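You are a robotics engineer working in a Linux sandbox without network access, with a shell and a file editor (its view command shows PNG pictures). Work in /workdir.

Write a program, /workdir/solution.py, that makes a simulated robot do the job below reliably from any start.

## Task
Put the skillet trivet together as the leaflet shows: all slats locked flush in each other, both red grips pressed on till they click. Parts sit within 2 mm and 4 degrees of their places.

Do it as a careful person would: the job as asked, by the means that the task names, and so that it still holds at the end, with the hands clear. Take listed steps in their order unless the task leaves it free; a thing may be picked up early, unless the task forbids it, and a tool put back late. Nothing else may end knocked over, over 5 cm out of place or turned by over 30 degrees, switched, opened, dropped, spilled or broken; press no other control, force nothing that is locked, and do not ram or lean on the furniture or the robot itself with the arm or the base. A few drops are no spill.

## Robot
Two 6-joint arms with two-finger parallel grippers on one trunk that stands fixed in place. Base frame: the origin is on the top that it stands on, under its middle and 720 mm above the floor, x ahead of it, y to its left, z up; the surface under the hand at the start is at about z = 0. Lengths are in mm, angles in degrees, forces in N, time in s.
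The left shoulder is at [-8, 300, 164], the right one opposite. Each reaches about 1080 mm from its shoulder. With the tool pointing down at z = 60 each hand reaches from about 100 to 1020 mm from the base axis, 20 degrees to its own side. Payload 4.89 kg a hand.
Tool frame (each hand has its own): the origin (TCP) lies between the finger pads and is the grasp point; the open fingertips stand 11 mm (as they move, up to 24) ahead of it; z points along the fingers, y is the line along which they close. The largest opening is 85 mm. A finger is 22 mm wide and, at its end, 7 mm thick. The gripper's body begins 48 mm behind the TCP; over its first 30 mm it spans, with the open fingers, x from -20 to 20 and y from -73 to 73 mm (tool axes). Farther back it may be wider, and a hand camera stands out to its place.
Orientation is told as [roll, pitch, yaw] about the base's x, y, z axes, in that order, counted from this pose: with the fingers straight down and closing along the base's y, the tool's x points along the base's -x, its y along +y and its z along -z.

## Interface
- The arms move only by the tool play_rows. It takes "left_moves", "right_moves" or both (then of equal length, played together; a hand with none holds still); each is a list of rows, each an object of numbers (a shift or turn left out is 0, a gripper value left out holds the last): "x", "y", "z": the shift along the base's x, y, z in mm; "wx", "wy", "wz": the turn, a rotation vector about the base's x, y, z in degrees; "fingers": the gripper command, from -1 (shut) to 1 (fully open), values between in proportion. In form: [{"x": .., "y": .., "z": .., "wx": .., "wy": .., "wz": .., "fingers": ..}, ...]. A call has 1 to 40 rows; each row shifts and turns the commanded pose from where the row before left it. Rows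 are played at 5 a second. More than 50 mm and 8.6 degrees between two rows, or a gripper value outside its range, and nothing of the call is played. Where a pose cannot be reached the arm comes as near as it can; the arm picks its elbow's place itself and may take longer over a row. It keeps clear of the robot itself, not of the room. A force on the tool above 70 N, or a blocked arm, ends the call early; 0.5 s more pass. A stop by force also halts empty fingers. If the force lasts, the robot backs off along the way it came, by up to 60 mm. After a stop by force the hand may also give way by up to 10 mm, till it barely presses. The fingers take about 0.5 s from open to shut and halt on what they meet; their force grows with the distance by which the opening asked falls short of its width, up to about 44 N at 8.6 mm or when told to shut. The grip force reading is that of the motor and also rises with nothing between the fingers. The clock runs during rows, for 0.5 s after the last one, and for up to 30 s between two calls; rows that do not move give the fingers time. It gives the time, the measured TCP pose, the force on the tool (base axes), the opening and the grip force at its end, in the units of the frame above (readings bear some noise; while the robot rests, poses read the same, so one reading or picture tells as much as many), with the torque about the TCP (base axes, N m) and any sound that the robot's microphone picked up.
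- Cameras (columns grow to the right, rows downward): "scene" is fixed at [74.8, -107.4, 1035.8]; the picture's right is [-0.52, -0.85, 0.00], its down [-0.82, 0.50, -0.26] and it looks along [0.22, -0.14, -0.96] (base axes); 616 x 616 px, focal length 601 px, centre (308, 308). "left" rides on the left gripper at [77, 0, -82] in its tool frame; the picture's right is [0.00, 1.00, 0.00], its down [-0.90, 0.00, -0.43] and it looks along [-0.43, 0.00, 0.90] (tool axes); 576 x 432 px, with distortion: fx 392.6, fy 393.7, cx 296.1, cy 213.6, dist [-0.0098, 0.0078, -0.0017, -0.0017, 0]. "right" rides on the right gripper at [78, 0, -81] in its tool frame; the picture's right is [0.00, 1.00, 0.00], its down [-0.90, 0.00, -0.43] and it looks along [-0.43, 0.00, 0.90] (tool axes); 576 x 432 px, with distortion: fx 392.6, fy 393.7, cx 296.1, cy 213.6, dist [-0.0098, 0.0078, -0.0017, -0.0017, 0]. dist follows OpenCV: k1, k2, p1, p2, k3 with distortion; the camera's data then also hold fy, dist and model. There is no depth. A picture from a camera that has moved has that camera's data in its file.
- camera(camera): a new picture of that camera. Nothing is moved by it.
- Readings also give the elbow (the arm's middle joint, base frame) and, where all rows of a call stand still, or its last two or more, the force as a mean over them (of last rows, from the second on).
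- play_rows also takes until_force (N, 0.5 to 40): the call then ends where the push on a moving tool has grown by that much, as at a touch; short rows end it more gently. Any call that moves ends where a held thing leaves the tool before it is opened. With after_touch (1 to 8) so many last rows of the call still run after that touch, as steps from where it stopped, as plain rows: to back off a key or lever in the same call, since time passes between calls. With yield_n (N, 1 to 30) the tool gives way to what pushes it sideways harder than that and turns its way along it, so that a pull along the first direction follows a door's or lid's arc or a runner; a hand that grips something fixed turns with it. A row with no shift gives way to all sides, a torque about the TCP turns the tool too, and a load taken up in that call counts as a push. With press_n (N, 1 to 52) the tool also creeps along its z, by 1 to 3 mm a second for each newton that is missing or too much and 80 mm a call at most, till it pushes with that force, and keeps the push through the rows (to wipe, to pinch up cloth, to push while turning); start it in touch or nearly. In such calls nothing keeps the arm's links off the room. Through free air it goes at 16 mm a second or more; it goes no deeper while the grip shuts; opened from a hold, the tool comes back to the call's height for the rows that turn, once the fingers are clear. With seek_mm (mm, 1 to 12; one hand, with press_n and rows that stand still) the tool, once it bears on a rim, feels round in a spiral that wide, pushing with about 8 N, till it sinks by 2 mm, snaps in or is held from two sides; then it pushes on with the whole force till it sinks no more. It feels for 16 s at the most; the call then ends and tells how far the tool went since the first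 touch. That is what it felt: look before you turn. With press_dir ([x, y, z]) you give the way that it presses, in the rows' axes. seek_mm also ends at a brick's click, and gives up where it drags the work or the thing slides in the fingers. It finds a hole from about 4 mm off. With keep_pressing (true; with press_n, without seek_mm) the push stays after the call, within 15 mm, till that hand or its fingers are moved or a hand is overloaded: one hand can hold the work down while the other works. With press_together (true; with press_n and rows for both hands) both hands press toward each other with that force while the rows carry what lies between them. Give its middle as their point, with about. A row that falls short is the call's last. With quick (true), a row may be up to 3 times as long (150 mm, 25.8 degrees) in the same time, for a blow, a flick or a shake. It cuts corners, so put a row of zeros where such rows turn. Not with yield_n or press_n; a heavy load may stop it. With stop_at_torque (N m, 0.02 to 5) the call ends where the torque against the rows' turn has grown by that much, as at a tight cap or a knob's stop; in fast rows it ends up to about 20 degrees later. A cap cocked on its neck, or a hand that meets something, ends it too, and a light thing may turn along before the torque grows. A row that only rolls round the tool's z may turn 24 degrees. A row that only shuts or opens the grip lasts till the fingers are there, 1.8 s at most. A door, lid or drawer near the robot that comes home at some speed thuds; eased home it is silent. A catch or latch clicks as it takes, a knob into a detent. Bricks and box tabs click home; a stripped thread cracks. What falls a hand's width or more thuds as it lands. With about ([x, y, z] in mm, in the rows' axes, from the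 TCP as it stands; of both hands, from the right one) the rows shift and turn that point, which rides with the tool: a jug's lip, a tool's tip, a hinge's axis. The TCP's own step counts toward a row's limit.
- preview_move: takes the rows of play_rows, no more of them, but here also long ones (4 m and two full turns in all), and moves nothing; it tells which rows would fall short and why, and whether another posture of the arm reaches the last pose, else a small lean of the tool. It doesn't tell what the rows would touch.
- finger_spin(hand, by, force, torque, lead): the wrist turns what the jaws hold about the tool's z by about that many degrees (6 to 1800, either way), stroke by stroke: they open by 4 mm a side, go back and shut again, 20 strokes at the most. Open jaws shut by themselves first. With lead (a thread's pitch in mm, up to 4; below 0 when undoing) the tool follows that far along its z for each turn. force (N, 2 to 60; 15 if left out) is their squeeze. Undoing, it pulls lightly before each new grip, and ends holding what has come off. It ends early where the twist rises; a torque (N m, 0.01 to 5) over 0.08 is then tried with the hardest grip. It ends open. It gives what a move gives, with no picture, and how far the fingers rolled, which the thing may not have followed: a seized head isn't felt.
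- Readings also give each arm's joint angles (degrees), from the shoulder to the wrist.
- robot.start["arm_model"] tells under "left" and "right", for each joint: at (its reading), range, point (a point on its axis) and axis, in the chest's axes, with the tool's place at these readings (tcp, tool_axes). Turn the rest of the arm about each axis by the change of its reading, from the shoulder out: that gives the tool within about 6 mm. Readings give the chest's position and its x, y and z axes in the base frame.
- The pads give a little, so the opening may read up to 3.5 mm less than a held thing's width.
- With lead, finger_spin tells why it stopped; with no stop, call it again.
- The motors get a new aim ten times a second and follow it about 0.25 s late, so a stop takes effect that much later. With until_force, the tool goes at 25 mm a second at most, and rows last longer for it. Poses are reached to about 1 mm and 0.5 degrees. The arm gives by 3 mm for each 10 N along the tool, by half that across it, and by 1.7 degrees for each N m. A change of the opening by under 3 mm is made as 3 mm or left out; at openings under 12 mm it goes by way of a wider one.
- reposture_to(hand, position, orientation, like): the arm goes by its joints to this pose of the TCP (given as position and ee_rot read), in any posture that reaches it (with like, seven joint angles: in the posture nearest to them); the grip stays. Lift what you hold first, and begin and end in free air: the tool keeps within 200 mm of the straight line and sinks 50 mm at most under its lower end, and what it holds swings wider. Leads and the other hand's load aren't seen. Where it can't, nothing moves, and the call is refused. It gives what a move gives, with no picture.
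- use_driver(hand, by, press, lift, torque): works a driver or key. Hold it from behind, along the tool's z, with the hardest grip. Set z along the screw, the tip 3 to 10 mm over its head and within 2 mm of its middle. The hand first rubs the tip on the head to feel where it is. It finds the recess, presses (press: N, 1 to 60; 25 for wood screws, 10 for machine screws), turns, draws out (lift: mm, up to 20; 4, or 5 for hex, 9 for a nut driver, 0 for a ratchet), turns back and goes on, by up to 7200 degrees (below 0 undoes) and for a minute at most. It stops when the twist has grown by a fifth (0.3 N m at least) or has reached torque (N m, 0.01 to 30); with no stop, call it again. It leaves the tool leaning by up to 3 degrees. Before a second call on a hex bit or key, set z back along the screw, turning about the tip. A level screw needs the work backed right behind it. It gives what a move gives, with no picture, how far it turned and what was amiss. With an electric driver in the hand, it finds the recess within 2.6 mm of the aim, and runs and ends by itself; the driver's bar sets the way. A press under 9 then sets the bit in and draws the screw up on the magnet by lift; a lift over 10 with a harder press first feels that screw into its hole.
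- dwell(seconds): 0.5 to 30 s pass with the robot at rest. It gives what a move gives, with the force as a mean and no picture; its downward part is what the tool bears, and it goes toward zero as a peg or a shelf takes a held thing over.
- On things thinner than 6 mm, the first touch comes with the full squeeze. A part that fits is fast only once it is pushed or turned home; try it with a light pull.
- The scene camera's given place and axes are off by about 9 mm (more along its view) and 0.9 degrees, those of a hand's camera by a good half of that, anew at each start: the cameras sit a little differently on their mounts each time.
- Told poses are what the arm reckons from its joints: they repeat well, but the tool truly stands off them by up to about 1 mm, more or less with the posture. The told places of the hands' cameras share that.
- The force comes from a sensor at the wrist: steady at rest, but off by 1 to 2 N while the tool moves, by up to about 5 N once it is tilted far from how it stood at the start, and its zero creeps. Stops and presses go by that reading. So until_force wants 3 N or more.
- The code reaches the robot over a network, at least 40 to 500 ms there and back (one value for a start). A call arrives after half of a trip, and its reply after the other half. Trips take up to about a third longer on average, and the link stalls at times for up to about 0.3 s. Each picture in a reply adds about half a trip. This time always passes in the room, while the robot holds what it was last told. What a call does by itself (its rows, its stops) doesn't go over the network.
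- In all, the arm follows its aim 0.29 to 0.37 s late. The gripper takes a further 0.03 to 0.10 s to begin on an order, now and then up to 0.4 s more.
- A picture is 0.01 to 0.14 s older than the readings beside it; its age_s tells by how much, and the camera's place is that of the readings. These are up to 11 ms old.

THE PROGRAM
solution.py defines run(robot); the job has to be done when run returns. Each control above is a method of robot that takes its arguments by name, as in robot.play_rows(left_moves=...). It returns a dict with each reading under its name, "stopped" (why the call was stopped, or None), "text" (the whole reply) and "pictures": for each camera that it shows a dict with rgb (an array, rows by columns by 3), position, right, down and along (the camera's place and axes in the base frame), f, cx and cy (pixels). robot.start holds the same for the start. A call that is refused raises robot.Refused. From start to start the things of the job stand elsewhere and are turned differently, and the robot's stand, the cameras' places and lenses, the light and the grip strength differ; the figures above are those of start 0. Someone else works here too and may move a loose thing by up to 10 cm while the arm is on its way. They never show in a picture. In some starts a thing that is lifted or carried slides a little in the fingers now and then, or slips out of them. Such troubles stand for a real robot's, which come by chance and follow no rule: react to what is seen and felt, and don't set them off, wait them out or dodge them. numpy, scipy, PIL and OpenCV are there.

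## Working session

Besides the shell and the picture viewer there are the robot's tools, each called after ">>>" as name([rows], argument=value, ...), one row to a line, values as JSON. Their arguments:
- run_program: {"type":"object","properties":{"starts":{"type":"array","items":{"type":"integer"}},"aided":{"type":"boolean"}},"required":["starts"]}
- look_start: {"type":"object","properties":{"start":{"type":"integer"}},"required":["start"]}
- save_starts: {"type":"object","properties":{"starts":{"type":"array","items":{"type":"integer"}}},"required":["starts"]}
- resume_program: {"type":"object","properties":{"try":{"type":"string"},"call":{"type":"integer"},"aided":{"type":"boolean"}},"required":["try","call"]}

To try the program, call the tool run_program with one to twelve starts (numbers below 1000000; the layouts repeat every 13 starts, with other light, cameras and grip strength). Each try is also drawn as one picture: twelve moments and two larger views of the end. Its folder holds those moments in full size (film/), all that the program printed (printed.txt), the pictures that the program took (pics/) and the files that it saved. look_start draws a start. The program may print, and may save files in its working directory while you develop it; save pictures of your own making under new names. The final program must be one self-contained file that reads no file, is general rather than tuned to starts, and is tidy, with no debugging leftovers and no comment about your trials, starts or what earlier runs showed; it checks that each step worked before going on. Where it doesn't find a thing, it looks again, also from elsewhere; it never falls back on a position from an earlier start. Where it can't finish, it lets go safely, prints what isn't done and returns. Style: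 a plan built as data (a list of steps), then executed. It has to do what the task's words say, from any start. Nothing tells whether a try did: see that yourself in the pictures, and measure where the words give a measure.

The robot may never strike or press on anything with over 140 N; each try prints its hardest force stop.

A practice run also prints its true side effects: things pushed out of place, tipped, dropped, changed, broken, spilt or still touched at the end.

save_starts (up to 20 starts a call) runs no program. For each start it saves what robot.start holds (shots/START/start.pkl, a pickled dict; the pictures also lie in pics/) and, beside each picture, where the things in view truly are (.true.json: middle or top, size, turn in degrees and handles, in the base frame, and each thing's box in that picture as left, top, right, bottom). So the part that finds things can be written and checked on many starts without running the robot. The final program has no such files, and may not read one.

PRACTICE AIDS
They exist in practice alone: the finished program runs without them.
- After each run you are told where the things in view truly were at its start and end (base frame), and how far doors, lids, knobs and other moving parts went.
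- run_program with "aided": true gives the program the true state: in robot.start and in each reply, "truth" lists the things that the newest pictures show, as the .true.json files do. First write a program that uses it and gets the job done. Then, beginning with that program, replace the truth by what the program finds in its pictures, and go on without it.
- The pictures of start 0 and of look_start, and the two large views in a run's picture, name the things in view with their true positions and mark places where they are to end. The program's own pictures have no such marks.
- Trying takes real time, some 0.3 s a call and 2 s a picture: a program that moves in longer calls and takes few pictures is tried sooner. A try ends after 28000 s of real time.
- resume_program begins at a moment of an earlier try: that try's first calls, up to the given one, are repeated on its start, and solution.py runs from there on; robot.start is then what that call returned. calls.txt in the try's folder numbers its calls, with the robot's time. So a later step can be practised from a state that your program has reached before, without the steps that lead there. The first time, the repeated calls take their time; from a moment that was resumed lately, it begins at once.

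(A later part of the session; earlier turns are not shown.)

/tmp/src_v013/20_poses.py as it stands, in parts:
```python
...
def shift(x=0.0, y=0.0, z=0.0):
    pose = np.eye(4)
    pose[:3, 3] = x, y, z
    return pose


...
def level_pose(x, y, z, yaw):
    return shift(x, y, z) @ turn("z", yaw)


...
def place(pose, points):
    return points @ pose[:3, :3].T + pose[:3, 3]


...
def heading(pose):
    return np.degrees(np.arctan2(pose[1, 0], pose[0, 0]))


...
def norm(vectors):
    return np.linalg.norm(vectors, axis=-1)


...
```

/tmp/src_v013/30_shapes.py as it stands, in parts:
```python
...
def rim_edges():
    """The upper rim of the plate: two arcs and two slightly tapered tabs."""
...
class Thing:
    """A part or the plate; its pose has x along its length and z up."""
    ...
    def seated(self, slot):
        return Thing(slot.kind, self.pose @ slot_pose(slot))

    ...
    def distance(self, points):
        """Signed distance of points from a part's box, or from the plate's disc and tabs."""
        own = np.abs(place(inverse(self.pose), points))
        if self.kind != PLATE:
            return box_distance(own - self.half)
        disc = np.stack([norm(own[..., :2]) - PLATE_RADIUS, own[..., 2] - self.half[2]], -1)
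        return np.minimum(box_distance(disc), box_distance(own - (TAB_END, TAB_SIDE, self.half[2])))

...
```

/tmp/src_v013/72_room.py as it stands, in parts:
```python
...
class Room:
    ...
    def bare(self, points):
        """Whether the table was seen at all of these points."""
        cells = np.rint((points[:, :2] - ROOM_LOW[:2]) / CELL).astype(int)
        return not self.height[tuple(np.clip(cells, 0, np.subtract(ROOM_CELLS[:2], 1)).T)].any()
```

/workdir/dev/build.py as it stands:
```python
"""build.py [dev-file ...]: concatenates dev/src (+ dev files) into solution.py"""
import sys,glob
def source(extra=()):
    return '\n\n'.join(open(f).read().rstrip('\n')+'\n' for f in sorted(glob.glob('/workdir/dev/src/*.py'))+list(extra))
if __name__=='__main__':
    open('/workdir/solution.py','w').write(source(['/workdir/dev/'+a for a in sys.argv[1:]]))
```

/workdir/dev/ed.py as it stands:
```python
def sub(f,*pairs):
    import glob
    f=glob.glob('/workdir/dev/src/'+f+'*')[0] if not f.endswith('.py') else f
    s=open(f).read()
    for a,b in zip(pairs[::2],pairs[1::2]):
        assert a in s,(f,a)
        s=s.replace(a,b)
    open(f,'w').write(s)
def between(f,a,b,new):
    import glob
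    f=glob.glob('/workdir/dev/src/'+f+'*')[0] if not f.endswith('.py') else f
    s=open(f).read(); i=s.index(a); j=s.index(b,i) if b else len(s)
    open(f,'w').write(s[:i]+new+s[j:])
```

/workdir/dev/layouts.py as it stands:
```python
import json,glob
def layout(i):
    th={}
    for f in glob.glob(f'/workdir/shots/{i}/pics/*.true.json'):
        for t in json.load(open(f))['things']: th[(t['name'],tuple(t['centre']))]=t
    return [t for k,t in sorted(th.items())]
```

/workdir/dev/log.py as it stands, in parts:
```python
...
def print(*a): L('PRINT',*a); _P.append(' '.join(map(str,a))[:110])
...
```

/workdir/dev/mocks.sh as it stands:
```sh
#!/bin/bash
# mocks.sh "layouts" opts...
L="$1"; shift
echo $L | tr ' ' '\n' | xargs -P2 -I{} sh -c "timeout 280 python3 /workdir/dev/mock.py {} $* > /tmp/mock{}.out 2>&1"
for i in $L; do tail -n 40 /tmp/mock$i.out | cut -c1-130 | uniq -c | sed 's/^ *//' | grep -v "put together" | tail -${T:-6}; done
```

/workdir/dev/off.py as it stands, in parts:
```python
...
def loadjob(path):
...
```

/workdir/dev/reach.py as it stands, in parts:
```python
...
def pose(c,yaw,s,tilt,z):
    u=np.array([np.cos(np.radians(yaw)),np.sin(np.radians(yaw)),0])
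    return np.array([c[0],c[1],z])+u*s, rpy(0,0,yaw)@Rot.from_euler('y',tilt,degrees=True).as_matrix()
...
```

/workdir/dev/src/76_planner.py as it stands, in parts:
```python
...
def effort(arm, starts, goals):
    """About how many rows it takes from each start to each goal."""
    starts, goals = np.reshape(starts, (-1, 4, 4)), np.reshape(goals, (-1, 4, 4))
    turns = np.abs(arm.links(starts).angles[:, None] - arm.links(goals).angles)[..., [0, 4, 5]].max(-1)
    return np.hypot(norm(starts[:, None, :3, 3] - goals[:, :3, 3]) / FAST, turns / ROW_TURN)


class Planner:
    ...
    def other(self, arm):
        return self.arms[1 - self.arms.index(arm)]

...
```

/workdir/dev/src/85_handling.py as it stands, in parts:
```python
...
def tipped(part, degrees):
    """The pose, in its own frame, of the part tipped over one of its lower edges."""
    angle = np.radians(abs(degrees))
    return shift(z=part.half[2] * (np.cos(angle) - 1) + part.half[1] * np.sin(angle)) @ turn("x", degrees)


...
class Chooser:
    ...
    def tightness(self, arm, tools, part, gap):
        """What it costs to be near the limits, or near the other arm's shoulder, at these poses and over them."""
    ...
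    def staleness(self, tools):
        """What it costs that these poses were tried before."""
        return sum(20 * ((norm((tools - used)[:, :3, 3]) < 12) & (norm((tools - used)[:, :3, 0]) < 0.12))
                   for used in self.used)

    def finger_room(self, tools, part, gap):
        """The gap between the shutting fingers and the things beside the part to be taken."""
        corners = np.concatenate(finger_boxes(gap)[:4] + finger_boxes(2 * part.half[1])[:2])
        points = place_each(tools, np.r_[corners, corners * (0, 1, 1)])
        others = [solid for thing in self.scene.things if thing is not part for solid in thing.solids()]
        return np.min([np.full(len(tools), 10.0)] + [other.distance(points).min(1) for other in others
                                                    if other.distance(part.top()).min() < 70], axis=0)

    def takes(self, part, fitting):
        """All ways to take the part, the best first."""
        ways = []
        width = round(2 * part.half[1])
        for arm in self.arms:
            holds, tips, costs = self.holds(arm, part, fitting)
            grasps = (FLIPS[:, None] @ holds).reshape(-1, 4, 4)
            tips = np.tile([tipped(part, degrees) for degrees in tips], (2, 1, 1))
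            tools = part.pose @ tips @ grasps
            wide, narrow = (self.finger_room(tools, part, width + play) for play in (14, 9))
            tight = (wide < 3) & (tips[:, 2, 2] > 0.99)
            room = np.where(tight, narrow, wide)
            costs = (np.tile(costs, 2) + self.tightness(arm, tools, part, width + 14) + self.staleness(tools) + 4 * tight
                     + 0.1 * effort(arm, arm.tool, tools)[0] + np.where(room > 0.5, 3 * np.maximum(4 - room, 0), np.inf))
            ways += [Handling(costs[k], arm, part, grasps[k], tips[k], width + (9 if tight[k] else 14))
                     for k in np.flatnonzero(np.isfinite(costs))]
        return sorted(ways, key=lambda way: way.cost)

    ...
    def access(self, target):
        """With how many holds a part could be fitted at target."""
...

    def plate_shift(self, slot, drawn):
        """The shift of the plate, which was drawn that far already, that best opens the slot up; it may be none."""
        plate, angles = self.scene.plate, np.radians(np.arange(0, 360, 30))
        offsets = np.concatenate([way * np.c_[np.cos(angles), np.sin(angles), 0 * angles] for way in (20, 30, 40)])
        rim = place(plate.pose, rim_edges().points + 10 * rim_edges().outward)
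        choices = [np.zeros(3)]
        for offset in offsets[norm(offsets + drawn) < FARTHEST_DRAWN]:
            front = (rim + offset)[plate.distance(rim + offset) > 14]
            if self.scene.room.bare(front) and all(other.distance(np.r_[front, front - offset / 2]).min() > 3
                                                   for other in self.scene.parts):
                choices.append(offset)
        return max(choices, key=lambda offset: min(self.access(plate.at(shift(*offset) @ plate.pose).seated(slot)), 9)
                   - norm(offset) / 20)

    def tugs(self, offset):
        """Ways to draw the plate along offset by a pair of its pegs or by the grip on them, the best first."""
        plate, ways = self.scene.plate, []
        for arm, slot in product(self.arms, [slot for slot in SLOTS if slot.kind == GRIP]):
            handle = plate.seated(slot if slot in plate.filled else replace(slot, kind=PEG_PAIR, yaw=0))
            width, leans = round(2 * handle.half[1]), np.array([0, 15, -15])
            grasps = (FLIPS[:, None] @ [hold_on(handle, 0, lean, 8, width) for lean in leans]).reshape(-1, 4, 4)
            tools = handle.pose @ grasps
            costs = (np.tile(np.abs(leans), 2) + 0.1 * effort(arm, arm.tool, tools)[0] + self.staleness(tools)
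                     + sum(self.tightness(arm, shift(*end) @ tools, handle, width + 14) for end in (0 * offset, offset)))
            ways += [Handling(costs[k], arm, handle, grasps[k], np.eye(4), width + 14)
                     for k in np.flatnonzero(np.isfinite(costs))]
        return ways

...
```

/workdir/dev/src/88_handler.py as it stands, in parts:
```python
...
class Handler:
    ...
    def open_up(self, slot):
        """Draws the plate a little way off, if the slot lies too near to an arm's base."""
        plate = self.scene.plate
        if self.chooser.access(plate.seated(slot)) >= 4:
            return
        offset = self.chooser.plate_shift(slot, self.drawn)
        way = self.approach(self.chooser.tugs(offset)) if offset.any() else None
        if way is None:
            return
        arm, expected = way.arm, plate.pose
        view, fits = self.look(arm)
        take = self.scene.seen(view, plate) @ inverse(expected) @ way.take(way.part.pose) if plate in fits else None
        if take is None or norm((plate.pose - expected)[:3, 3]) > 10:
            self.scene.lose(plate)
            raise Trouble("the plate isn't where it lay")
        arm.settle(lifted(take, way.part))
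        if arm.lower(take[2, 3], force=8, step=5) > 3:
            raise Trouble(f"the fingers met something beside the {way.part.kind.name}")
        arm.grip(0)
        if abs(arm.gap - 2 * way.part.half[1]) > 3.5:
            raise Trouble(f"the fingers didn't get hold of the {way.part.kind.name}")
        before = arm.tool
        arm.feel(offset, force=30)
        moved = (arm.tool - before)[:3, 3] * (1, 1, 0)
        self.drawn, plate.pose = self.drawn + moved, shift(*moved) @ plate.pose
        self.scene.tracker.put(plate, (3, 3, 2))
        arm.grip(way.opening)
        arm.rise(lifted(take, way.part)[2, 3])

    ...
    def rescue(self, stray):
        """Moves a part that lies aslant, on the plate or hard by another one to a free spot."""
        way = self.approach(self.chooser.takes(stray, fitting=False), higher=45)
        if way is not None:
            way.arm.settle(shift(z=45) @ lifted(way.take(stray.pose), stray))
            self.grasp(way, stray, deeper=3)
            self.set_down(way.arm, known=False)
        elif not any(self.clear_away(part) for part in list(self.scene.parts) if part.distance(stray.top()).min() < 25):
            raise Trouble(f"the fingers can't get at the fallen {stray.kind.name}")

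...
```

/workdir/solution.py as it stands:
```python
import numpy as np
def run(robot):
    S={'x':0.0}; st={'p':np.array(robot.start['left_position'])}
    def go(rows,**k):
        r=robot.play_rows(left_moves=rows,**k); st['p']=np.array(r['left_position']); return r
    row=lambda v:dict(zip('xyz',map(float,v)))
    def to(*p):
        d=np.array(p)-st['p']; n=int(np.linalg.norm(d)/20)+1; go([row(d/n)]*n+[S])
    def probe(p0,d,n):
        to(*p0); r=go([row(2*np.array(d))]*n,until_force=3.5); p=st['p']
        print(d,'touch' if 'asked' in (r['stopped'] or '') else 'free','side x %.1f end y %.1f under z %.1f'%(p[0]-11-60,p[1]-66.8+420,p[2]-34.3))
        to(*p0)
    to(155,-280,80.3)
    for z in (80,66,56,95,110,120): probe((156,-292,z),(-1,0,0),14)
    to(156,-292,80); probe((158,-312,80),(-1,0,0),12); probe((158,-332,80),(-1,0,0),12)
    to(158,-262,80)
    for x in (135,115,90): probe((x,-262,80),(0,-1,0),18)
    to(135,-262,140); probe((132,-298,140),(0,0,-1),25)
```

```bash
cd /workdir; grep -h "PLATE_SHIFT\|MOCK plate\|STEP\|PICKED\|STAGING\|NO PICK\|AIM" /tmp/mock8/log.txt | tail -14 | cut -c1-170; cat > /tmp/t2.py <<'E'
import os; os.environ['OMP_NUM_THREADS']='1'
exec(open('/workdir/dev/off.py').read())
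for f in ('/tmp/mock8/end.pkl','/workdir/runs/013_start8/end.pkl','/workdir/runs/013_start0/end.pkl'):
    j=loadjob(f); ch=j.chooser
    for o in ((0,0,0),(20,0,0),(10,17,0),(0,30,0),(0,40,0),(10,34,0)):
        p=j.plate.at(shift(*o)@j.plate.pose); print(f,o,[int(ch.access(p.seated(k))) for k in SLOTS[-2:]])
E
python3 /tmp/t2.py
```

```text
[431|569] STEP seat part 12, a short dark slat
[443|588] PICKED right sds(96.4,50.6,11.0)@-64.0 cost 40.2 grasp [40.9, -0.0, 24.5, 0.0, -20.0, 180.0] open 26
[447|594] AIM 11 [372.8, -274.2, 43.4, 0.0, -20.0, -91.0] now [372.6, -274.1, 81.5, 0.0, -20.0, -91.0]
[463|619] STEP seat part 13, a red grip
[463|619] PLATE_SHIFT [20.  0.  0.] 0.2s
[471|629] MOCK plate now p(307.0,-320.0,4.0)@-1.0
[483|647] PICKED left rg(445.0,-74.0,10.0)@-84.0 cost 27.9 grasp [-23.5, 0.0, 23.5, 0.0, 10.0, 180.0] open 36
[489|652] AIM 12 [164.5, -294.3, 41.2, 0.0, 10.0, 89.0] now [164.5, -294.3, 79.4, 0.0, 10.0, 89.0]
[497|665] STEP seat part 14, a red grip
[497|665] PLATE_SHIFT [-10.    17.32   0.  ] 0.2s
[508|681] MOCK plate now p(297.0,-302.7,4.0)@-1.0
[520|695] PICKED right rg(551.2,-607.1,10.0)@-6.0 cost 12.3 grasp [20.0, 0.0, 21.9, 0.0, 0.0, 0.0] open 36
[526|701] AIM 13 [440.6, -285.5, 39.9, -0.0, 0.0, 89.1] now [440.5, -285.5, 78.0, 0.0, 0.0, 89.0]
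[534|714] STEP look the trivet over
/tmp/mock8/end.pkl (0, 0, 0) [10, 22]
/tmp/mock8/end.pkl (20, 0, 0) [15, 0]
/tmp/mock8/end.pkl (10, 17, 0) [14, 0]
/tmp/mock8/end.pkl (0, 30, 0) [15, 24]
/tmp/mock8/end.pkl (0, 40, 0) [16, 24]
/tmp/mock8/end.pkl (10, 34, 0) [16, 0]
/workdir/runs/013_start8/end.pkl (0, 0, 0) [0, 20]
/workdir/runs/013_start8/end.pkl (20, 0, 0) [9, 0]
/workdir/runs/013_start8/end.pkl (10, 17, 0) [10, 16]
/workdir/runs/013_start8/end.pkl (0, 30, 0) [11, 21]
/workdir/runs/013_start8/end.pkl (0, 40, 0) [12, 21]
/workdir/runs/013_start8/end.pkl (10, 34, 0) [12, 16]
/workdir/runs/013_start0/end.pkl (0, 0, 0) [3, 38]
/workdir/runs/013_start0/end.pkl (20, 0, 0) [10, 4]
/workdir/runs/013_start0/end.pkl (10, 17, 0) [9, 32]
/workdir/runs/013_start0/end.pkl (0, 30, 0) [10, 40]
/workdir/runs/013_start0/end.pkl (0, 40, 0) [13, 40]
/workdir/runs/013_start0/end.pkl (10, 34, 0) [14, 32]
```

```bash
cd /workdir; cat > /tmp/e.py <<'E'
exec(open('/workdir/dev/ed.py').read())
between('85','    def plate_shift','    def tugs','''    def plate_shift(self, drawn):
        """The shift of the plate, which was drawn that far already, that best opens its slots up; it may be none."""
        plate, angles = self.scene.plate, np.radians(np.arange(0, 360, 30))
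        offsets = np.concatenate([way * np.c_[np.cos(angles), np.sin(angles), 0 * angles] for way in (20, 30, 40)])
        rim = place(plate.pose, rim_edges().points + 10 * rim_edges().outward)

        def has_room(offset):
            front = (rim + offset)[plate.distance(rim + offset) > 14]
            return self.scene.room.bare(front) and all(
                other.distance(np.r_[front, front - offset / 2]).min() > 3 for other in self.scene.parts)

        def worth(offset):
            targets = [plate.at(shift(*offset) @ plate.pose).seated(slot) for slot in SLOTS if slot not in plate.filled]
            return sum(np.sqrt(min(self.access(target), 10)) for target in targets) - norm(offset) / 100

        return max([np.zeros(3), *filter(has_room, offsets[norm(offsets + drawn) < FARTHEST_DRAWN])], key=worth)

''')
sub('88','plate_shift(slot, self.drawn)','plate_shift(self.drawn)')
sub('85','''by the grip on them, the best first."""''','''by the grip on them."""''')
E
python3 /tmp/e.py; time T=8 dev/mocks.sh "8 0 9 6" slip=0.02 move=0.02; grep "PLATE_SHIFT\|MOCK plate" /tmp/mock[0896]/log.txt
```

```text
1 RESULT 0 seated 13 clock 1331 moved 3
1 RESULT 9 seated 14 clock 984 moved 1
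1 9 troubles; ["seat part 3, a long pale slat: the fingers can't get at the fallen long pale slat", 'Not done: seat part 3, a long p
1 RESULT 6 seated 2 clock 521 moved 0
/tmp/mock0/log.txt:[975|1228] PLATE_SHIFT [ 0. 40.  0.] 0.8s
/tmp/mock0/log.txt:[983|1240] MOCK plate now p(311.0,-255.0,4.0)@11.0
real	7m23.085s
user	12m46.383s
sys	0m16.422s
```

```bash
cd /workdir; cat /tmp/mock8.out /tmp/mock0.out /tmp/mock9.out| cut -c1-250; for i in 8 0 6; do echo == $i; grep "PRINT\|MOCK\|LOCATE" /tmp/mock$i/log.txt | cut -c1-150 | tail -22; done
```

```text
9 troubles; ['seat part 13, a red grip: the red grip slipped out of the left hand', 'The trivet is put together.'] 154 shots; real 202 cpu 198
RESULT 0 seated 13 clock 1331 moved 3
4 troubles; ['seat part 13, a red grip: the red grip slipped out of the left hand', 'The trivet is put together.'] 105 shots; real 152 cpu 149
RESULT 9 seated 14 clock 984 moved 1
== 8
[589|734] MOCK put down sps(275.4,-23.7,11.0)@102.3
[729|912] MOCK put down lds(423.3,-551.5,11.0)@-100.3
[739|922] MOCK put down lds(324.3,-318.3,41.0)@-96.9
[740|925] PRINT seat part 10, a long dark slat: the long dark slat slipped out of the right hand
[772|957] LOCATE 4 lds(324.3,-318.4,57.0)@-96.9 -> ('lds/90(324.7,-324.8,45.8)@84.6', np.float64(14.3), 'err[0.4, -6.5, 1.5]') 0.4s
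[782|971] LOCATE 6 lds/90(324.7,-324.8,45.8)@84.6 -> ('lds/90(324.3,-318.2,44.5)@-96.9', np.float64(0.6), 'err[-0.0, 0.1, -0.0]') 0.3s
[794|988] MOCK put down lds(333.8,-145.2,11.0)@-37.9
[848|1054] MOCK put down sds(131.5,-132.5,11.0)@-103.8
[864|1074] MOCK put down sds/90(150.4,-210.5,14.0)@-100.1
[865|1075] PRINT seat part 11, a short dark slat: the short dark slat slipped out of the left hand
[895|1107] LOCATE 4 sds(150.4,-210.2,57.0)@-100.2 -> ('sds/90(149.1,-213.0,17.3)@-98.6', np.float64(-2.7), 'err[-1.3, -2.6, 1.5]') 0.4s
[905|1119] LOCATE 6 sds/90(149.1,-213.0,17.3)@-98.6 -> ('sds/90(149.4,-212.1,14.8)@80.5', np.float64(1.1), 'err[-1.0, -1.6, 0.6]') 0.3s
[917|1137] MOCK put down sds/90(137.5,-156.5,6.0)@-144.6
[936|1162] MOCK put down sds(366.7,-506.5,11.0)@-96.6
[984|1224] MOCK put down sds/90(219.2,-114.1,6.0)@-141.9
[985|1226] PRINT seat part 12, a short dark slat: the short dark slat slipped out of the left hand
[1037|1295] MOCK put down sds(279.2,6.5,11.0)@-47.1
[1085|1355] MOCK put down rg(324.4,-187.2,40.0)@90.6
[1086|1357] PRINT seat part 13, a red grip: the red grip slipped out of the left hand
[1120|1391] LOCATE 4 rg(324.5,-186.9,56.0)@-89.4 -> ('rg(324.5,-187.4,37.8)@88.6', np.float64(-4.1), 'err[0.1, -0.2, -2.0]') 0.4s
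[1130|1404] LOCATE 6 rg(324.5,-187.4,37.8)@88.6 -> ('rg(324.3,-187.1,40.8)@89.3', np.float64(-0.9), 'err[-0.2, 0.1, -1.3]') 0.3s
[1142|1423] MOCK put down rg(366.1,-152.6,10.0)@-46.0
== 0
[638|817] PRINT seat part 10, a long dark slat: the fingers didn't get hold of the long dark slat
[638|817] MOCK put down lds/90(355.6,-471.5,36.0)@-80.8
[671|850] LOCATE 4 lds(358.1,-470.8,57.0)@99.3 -> ('lds/90(354.4,-478.7,30.3)@-80.0', np.float64(-3.5), 'err[-1.2, -7.2, 0.7]') 0.4s
[681|866] LOCATE 6 lds/90(354.4,-478.7,30.3)@-80.0 -> ('lds/90(354.4,-474.5,35.6)@-79.9', np.float64(-0.5), 'err[-1.3, -2.9, 0.8]') 0.3s
[687|876] PRINT seat part 10, a long dark slat: the fingers didn't get hold of the long dark slat
[687|876] MOCK put down lds/90(353.9,-471.8,36.0)@-80.8
[714|900] LOCATE 4 lds(358.1,-470.8,57.0)@99.3 -> ('lds/90(352.8,-475.3,40.9)@-80.4', np.float64(-7.3), 'err[-1.1, -3.4, 0.3]') 0.4s
[720|907] LOCATE 6 lds/90(352.8,-475.3,40.9)@-80.4 -> ('lds/90(352.0,-472.3,37.0)@-79.6', np.float64(0.1), 'err[-1.9, -0.5, 1.1]') 0.3s
[726|915] PRINT seat part 10, a long dark slat: the fingers didn't get hold of the long dark slat
[726|915] MOCK put down lds/90(352.1,-472.2,36.0)@-80.8
[755|939] LOCATE 4 lds(358.1,-470.8,57.0)@99.3 -> ('lds/90(350.1,-472.0,34.8)@-79.9', np.float64(-0.5), 'err[-1.9, 0.2, 0.8]') 0.4s
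[765|951] LOCATE 6 lds/90(350.1,-472.0,34.8)@-79.9 -> ('lds/90(350.4,-471.6,34.7)@-80.1', np.float64(-0.5), 'err[-1.7, 0.6, 0.7]') 0.3s
[779|969] MOCK put down lds/90(394.8,-563.6,6.0)@-84.3
[814|1020] MOCK put down lds(363.3,-86.5,11.0)@145.0
[827|1034] MOCK put down lds/90(365.4,-114.6,6.0)@138.7
[828|1035] PRINT seat part 10, a long dark slat: the long dark slat slipped out of the left hand
[876|1094] MOCK put down lds(354.8,7.7,11.0)@97.0
[877|1096] MOCK moved lds(411.0,27.4,11.0)@112.2
[983|1240] MOCK plate now p(311.0,-255.0,4.0)@11.0
[1000|1260] MOCK put down rg(170.7,-281.9,18.0)@100.9
[1001|1265] PRINT seat part 13, a red grip: the red grip slipped out of the left hand
[1054|1331] PRINT The trivet is put together.
== 6
[226|279] LOCATE 4 lps(300.0,-310.1,57.0)@-90.0 -> ('lps/90(299.8,-313.6,6.4)@-90.2', np.float64(-0.1), 'err[-0.2, -3.6, -0.2]') 0.5s
[236|292] LOCATE 6 lps/90(299.8,-313.6,6.4)@-90.2 -> ('lps/90(299.5,-310.7,6.1)@89.8', np.float64(0.2), 'err[-0.5, -0.6, -0.2]') 0.3s
[236|292] PRINT seat part 3, a long pale slat: the fingers can't get at the fallen long pale slat
[265|318] LOCATE 4 lps(300.0,-310.1,57.0)@-90.0 -> ('lps/90(298.4,-312.7,5.6)@88.8', np.float64(0.1), 'err[-1.6, -2.7, -1.1]') 0.4s
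[275|332] LOCATE 6 lps/90(298.4,-312.7,5.6)@88.8 -> ('lps/90(298.9,-309.9,5.8)@90.5', np.float64(-0.1), 'err[-1.0, 0.1, 0.5]') 0.3s
[275|332] PRINT seat part 3, a long pale slat: the fingers can't get at the fallen long pale slat
[300|355] LOCATE 4 lps(300.0,-310.1,57.0)@-90.0 -> ('lps/90(301.1,-307.6,19.2)@91.0', np.float64(-3.0), 'err[1.2, 2.4, 1.0]') 0.4s
[314|371] LOCATE 6 lps/90(301.1,-307.6,19.2)@91.0 -> ('lps/90(298.9,-308.6,5.8)@-90.2', np.float64(-0.1), 'err[-1.1, 1.5, -0.1]') 0.3s
[314|371] PRINT seat part 3, a long pale slat: the fingers can't get at the fallen long pale slat
[341|393] LOCATE 4 lps(300.0,-310.1,57.0)@-90.0 -> ('lps/90(300.6,-309.1,19.4)@90.3', np.float64(-3.4), 'err[0.7, 0.9, 0.3]') 0.5s
[349|400] LOCATE 6 lps/90(300.6,-309.1,19.4)@90.3 -> ('lps/90(300.2,-309.3,13.5)@-90.0', np.float64(0.0), 'err[0.3, 0.8, -0.0]') 0.3s
[349|400] PRINT seat part 3, a long pale slat: the fingers can't get at the fallen long pale slat
[374|422] LOCATE 4 lps(300.0,-310.1,57.0)@-90.0 -> ('lps/90(297.9,-309.5,6.4)@90.2', np.float64(-0.2), 'err[-2.1, 0.5, 0.2]') 0.4s
[384|432] LOCATE 6 lps/90(297.9,-309.5,6.4)@90.2 -> ('lps/90(299.8,-309.1,13.9)@-89.9', np.float64(0.2), 'err[-0.2, 1.0, 0.1]') 0.3s
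[384|432] PRINT seat part 3, a long pale slat: the fingers can't get at the fallen long pale slat
[415|464] LOCATE 4 lps(300.0,-310.1,57.0)@-90.0 -> ('lps/90(300.3,-310.5,14.1)@89.8', np.float64(0.1), 'err[0.4, -0.5, -0.2]') 0.4s
[423|472] LOCATE 6 lps/90(300.3,-310.5,14.1)@89.8 -> ('lps/90(299.6,-310.8,14.1)@89.9', np.float64(0.2), 'err[-0.3, -0.8, -0.1]') 0.3s
[423|472] PRINT seat part 3, a long pale slat: the fingers can't get at the fallen long pale slat
[454|502] LOCATE 4 lps(300.0,-310.1,57.0)@-90.0 -> ('lps/90(299.0,-312.2,5.9)@-90.3', np.float64(0.2), 'err[-1.0, -2.2, -0.3]') 0.3s
[464|518] LOCATE 6 lps/90(299.0,-312.2,5.9)@-90.3 -> ('lps/90(299.5,-311.1,14.2)@90.0', np.float64(0.2), 'err[-0.4, -1.1, -0.0]') 0.3s
[464|518] PRINT seat part 3, a long pale slat: the fingers can't get at the fallen long pale slat
[468|521] PRINT Not done: seat part 3, a long pale slat; seat part 4, a long pale slat; seat part 5, a short pale slat; seat part 6, a short pale slat
```

```bash
cd /workdir; cat > /tmp/t2.py <<'E'
import os; os.environ['OMP_NUM_THREADS']='1'
exec(open('/workdir/dev/off.py').read())
j=loadjob('/tmp/mock6/end.pkl'); ch=j.chooser; print(j.plate.middle,heading(j.plate.pose),[j.plate.seated(k).middle for k in j.plate.filled])
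p=Thing(LONG_PALE,level_pose(299.6,-310.8,14.1,89.9),ON_SIDE)
arm=j.arms[0]
holds,tips,costs=ch.holds(arm,p,False); grasps=(FLIPS[:,None]@holds).reshape(-1,4,4); tp=np.tile([tipped(p,d) for d in tips],(2,1,1)); tools=p.pose@tp@grasps
for g in (36,31,28):
    r=ch.finger_room(tools,p,g); print(g,[(t,r[np.tile(tips,2)==t].max().round(1)) for t in np.unique(tips)])
print(len(ch.takes(p,False)))
E
python3 /tmp/t2.py; grep "MOCK\|PRINT" /tmp/mock6/log.txt | head -5
```

```text
[ 316.98 -309.99    4.  ] 89.97978425086134 [array([ 367.98, -310.01,   19.  ]), array([ 333.98, -310.  ,   19.  ])]
36 [(np.float64(-22.0), np.float64(-3.1)), (np.float64(-12.0), np.float64(-1.9)), (np.float64(0.0), np.float64(-2.5)), (np.float64(12.0), np.float64(-3.7)), (np.float64(22.0), np.float64(-3.7))]
31 [(np.float64(-22.0), np.float64(-3.8)), (np.float64(-12.0), np.float64(-1.9)), (np.float64(0.0), np.float64(-0.0)), (np.float64(12.0), np.float64(-1.9)), (np.float64(22.0), np.float64(-4.0))]
28 [(np.float64(-22.0), np.float64(-3.7)), (np.float64(-12.0), np.float64(-1.8)), (np.float64(0.0), np.float64(1.5)), (np.float64(12.0), np.float64(-1.8)), (np.float64(22.0), np.float64(-3.7))]
0
[156|218] MOCK put down lps(299.9,-310.0,11.0)@-90.0
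[157|221] PRINT seat part 3, a long pale slat: the long pale slat slipped out of the right hand
[197|254] PRINT seat part 3, a long pale slat: the fingers can't get at the fallen long pale slat
[236|292] PRINT seat part 3, a long pale slat: the fingers can't get at the fallen long pale slat
[275|332] PRINT seat part 3, a long pale slat: the fingers can't get at the fallen long pale slat
```

```bash
cd /workdir; cat > /tmp/e.py <<'E'
exec(open('/workdir/dev/ed.py').read())
sub('85','''    def takes(self, part, fitting):
        """All ways to take the part, the best first."""''','''    def takes(self, part, fitting, least_room=0.5):
        """All ways to take the part that leave the fingers that much room, the best first."""''',
'''            costs = (np.tile(costs, 2) + self.tightness(arm, tools, part, width + 14) + self.staleness(tools) + 4 * tight
                     + 0.1 * effort(arm, arm.tool, tools)[0] + np.where(room > 0.5, 3 * np.maximum(4 - room, 0), np.inf))
''','''            costs = (np.tile(costs, 2) + self.tightness(arm, tools, part, width + 14) + self.staleness(tools)
                     + 0.1 * effort(arm, arm.tool, tools)[0] + 4 * tight + 3 * np.maximum(4 - room, 0)
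                     + np.where(room > least_room, 10 * np.maximum(0.5 - room, 0), np.inf))
''')
sub('88','self.chooser.takes(stray, fitting=False)','self.chooser.takes(stray, fitting=False, least_room=-2.5)')
E
python3 /tmp/e.py; python3 dev/build.py log.py; python3 -c "import solution" ; rm -f log.txt
```

```text
(no output)
```

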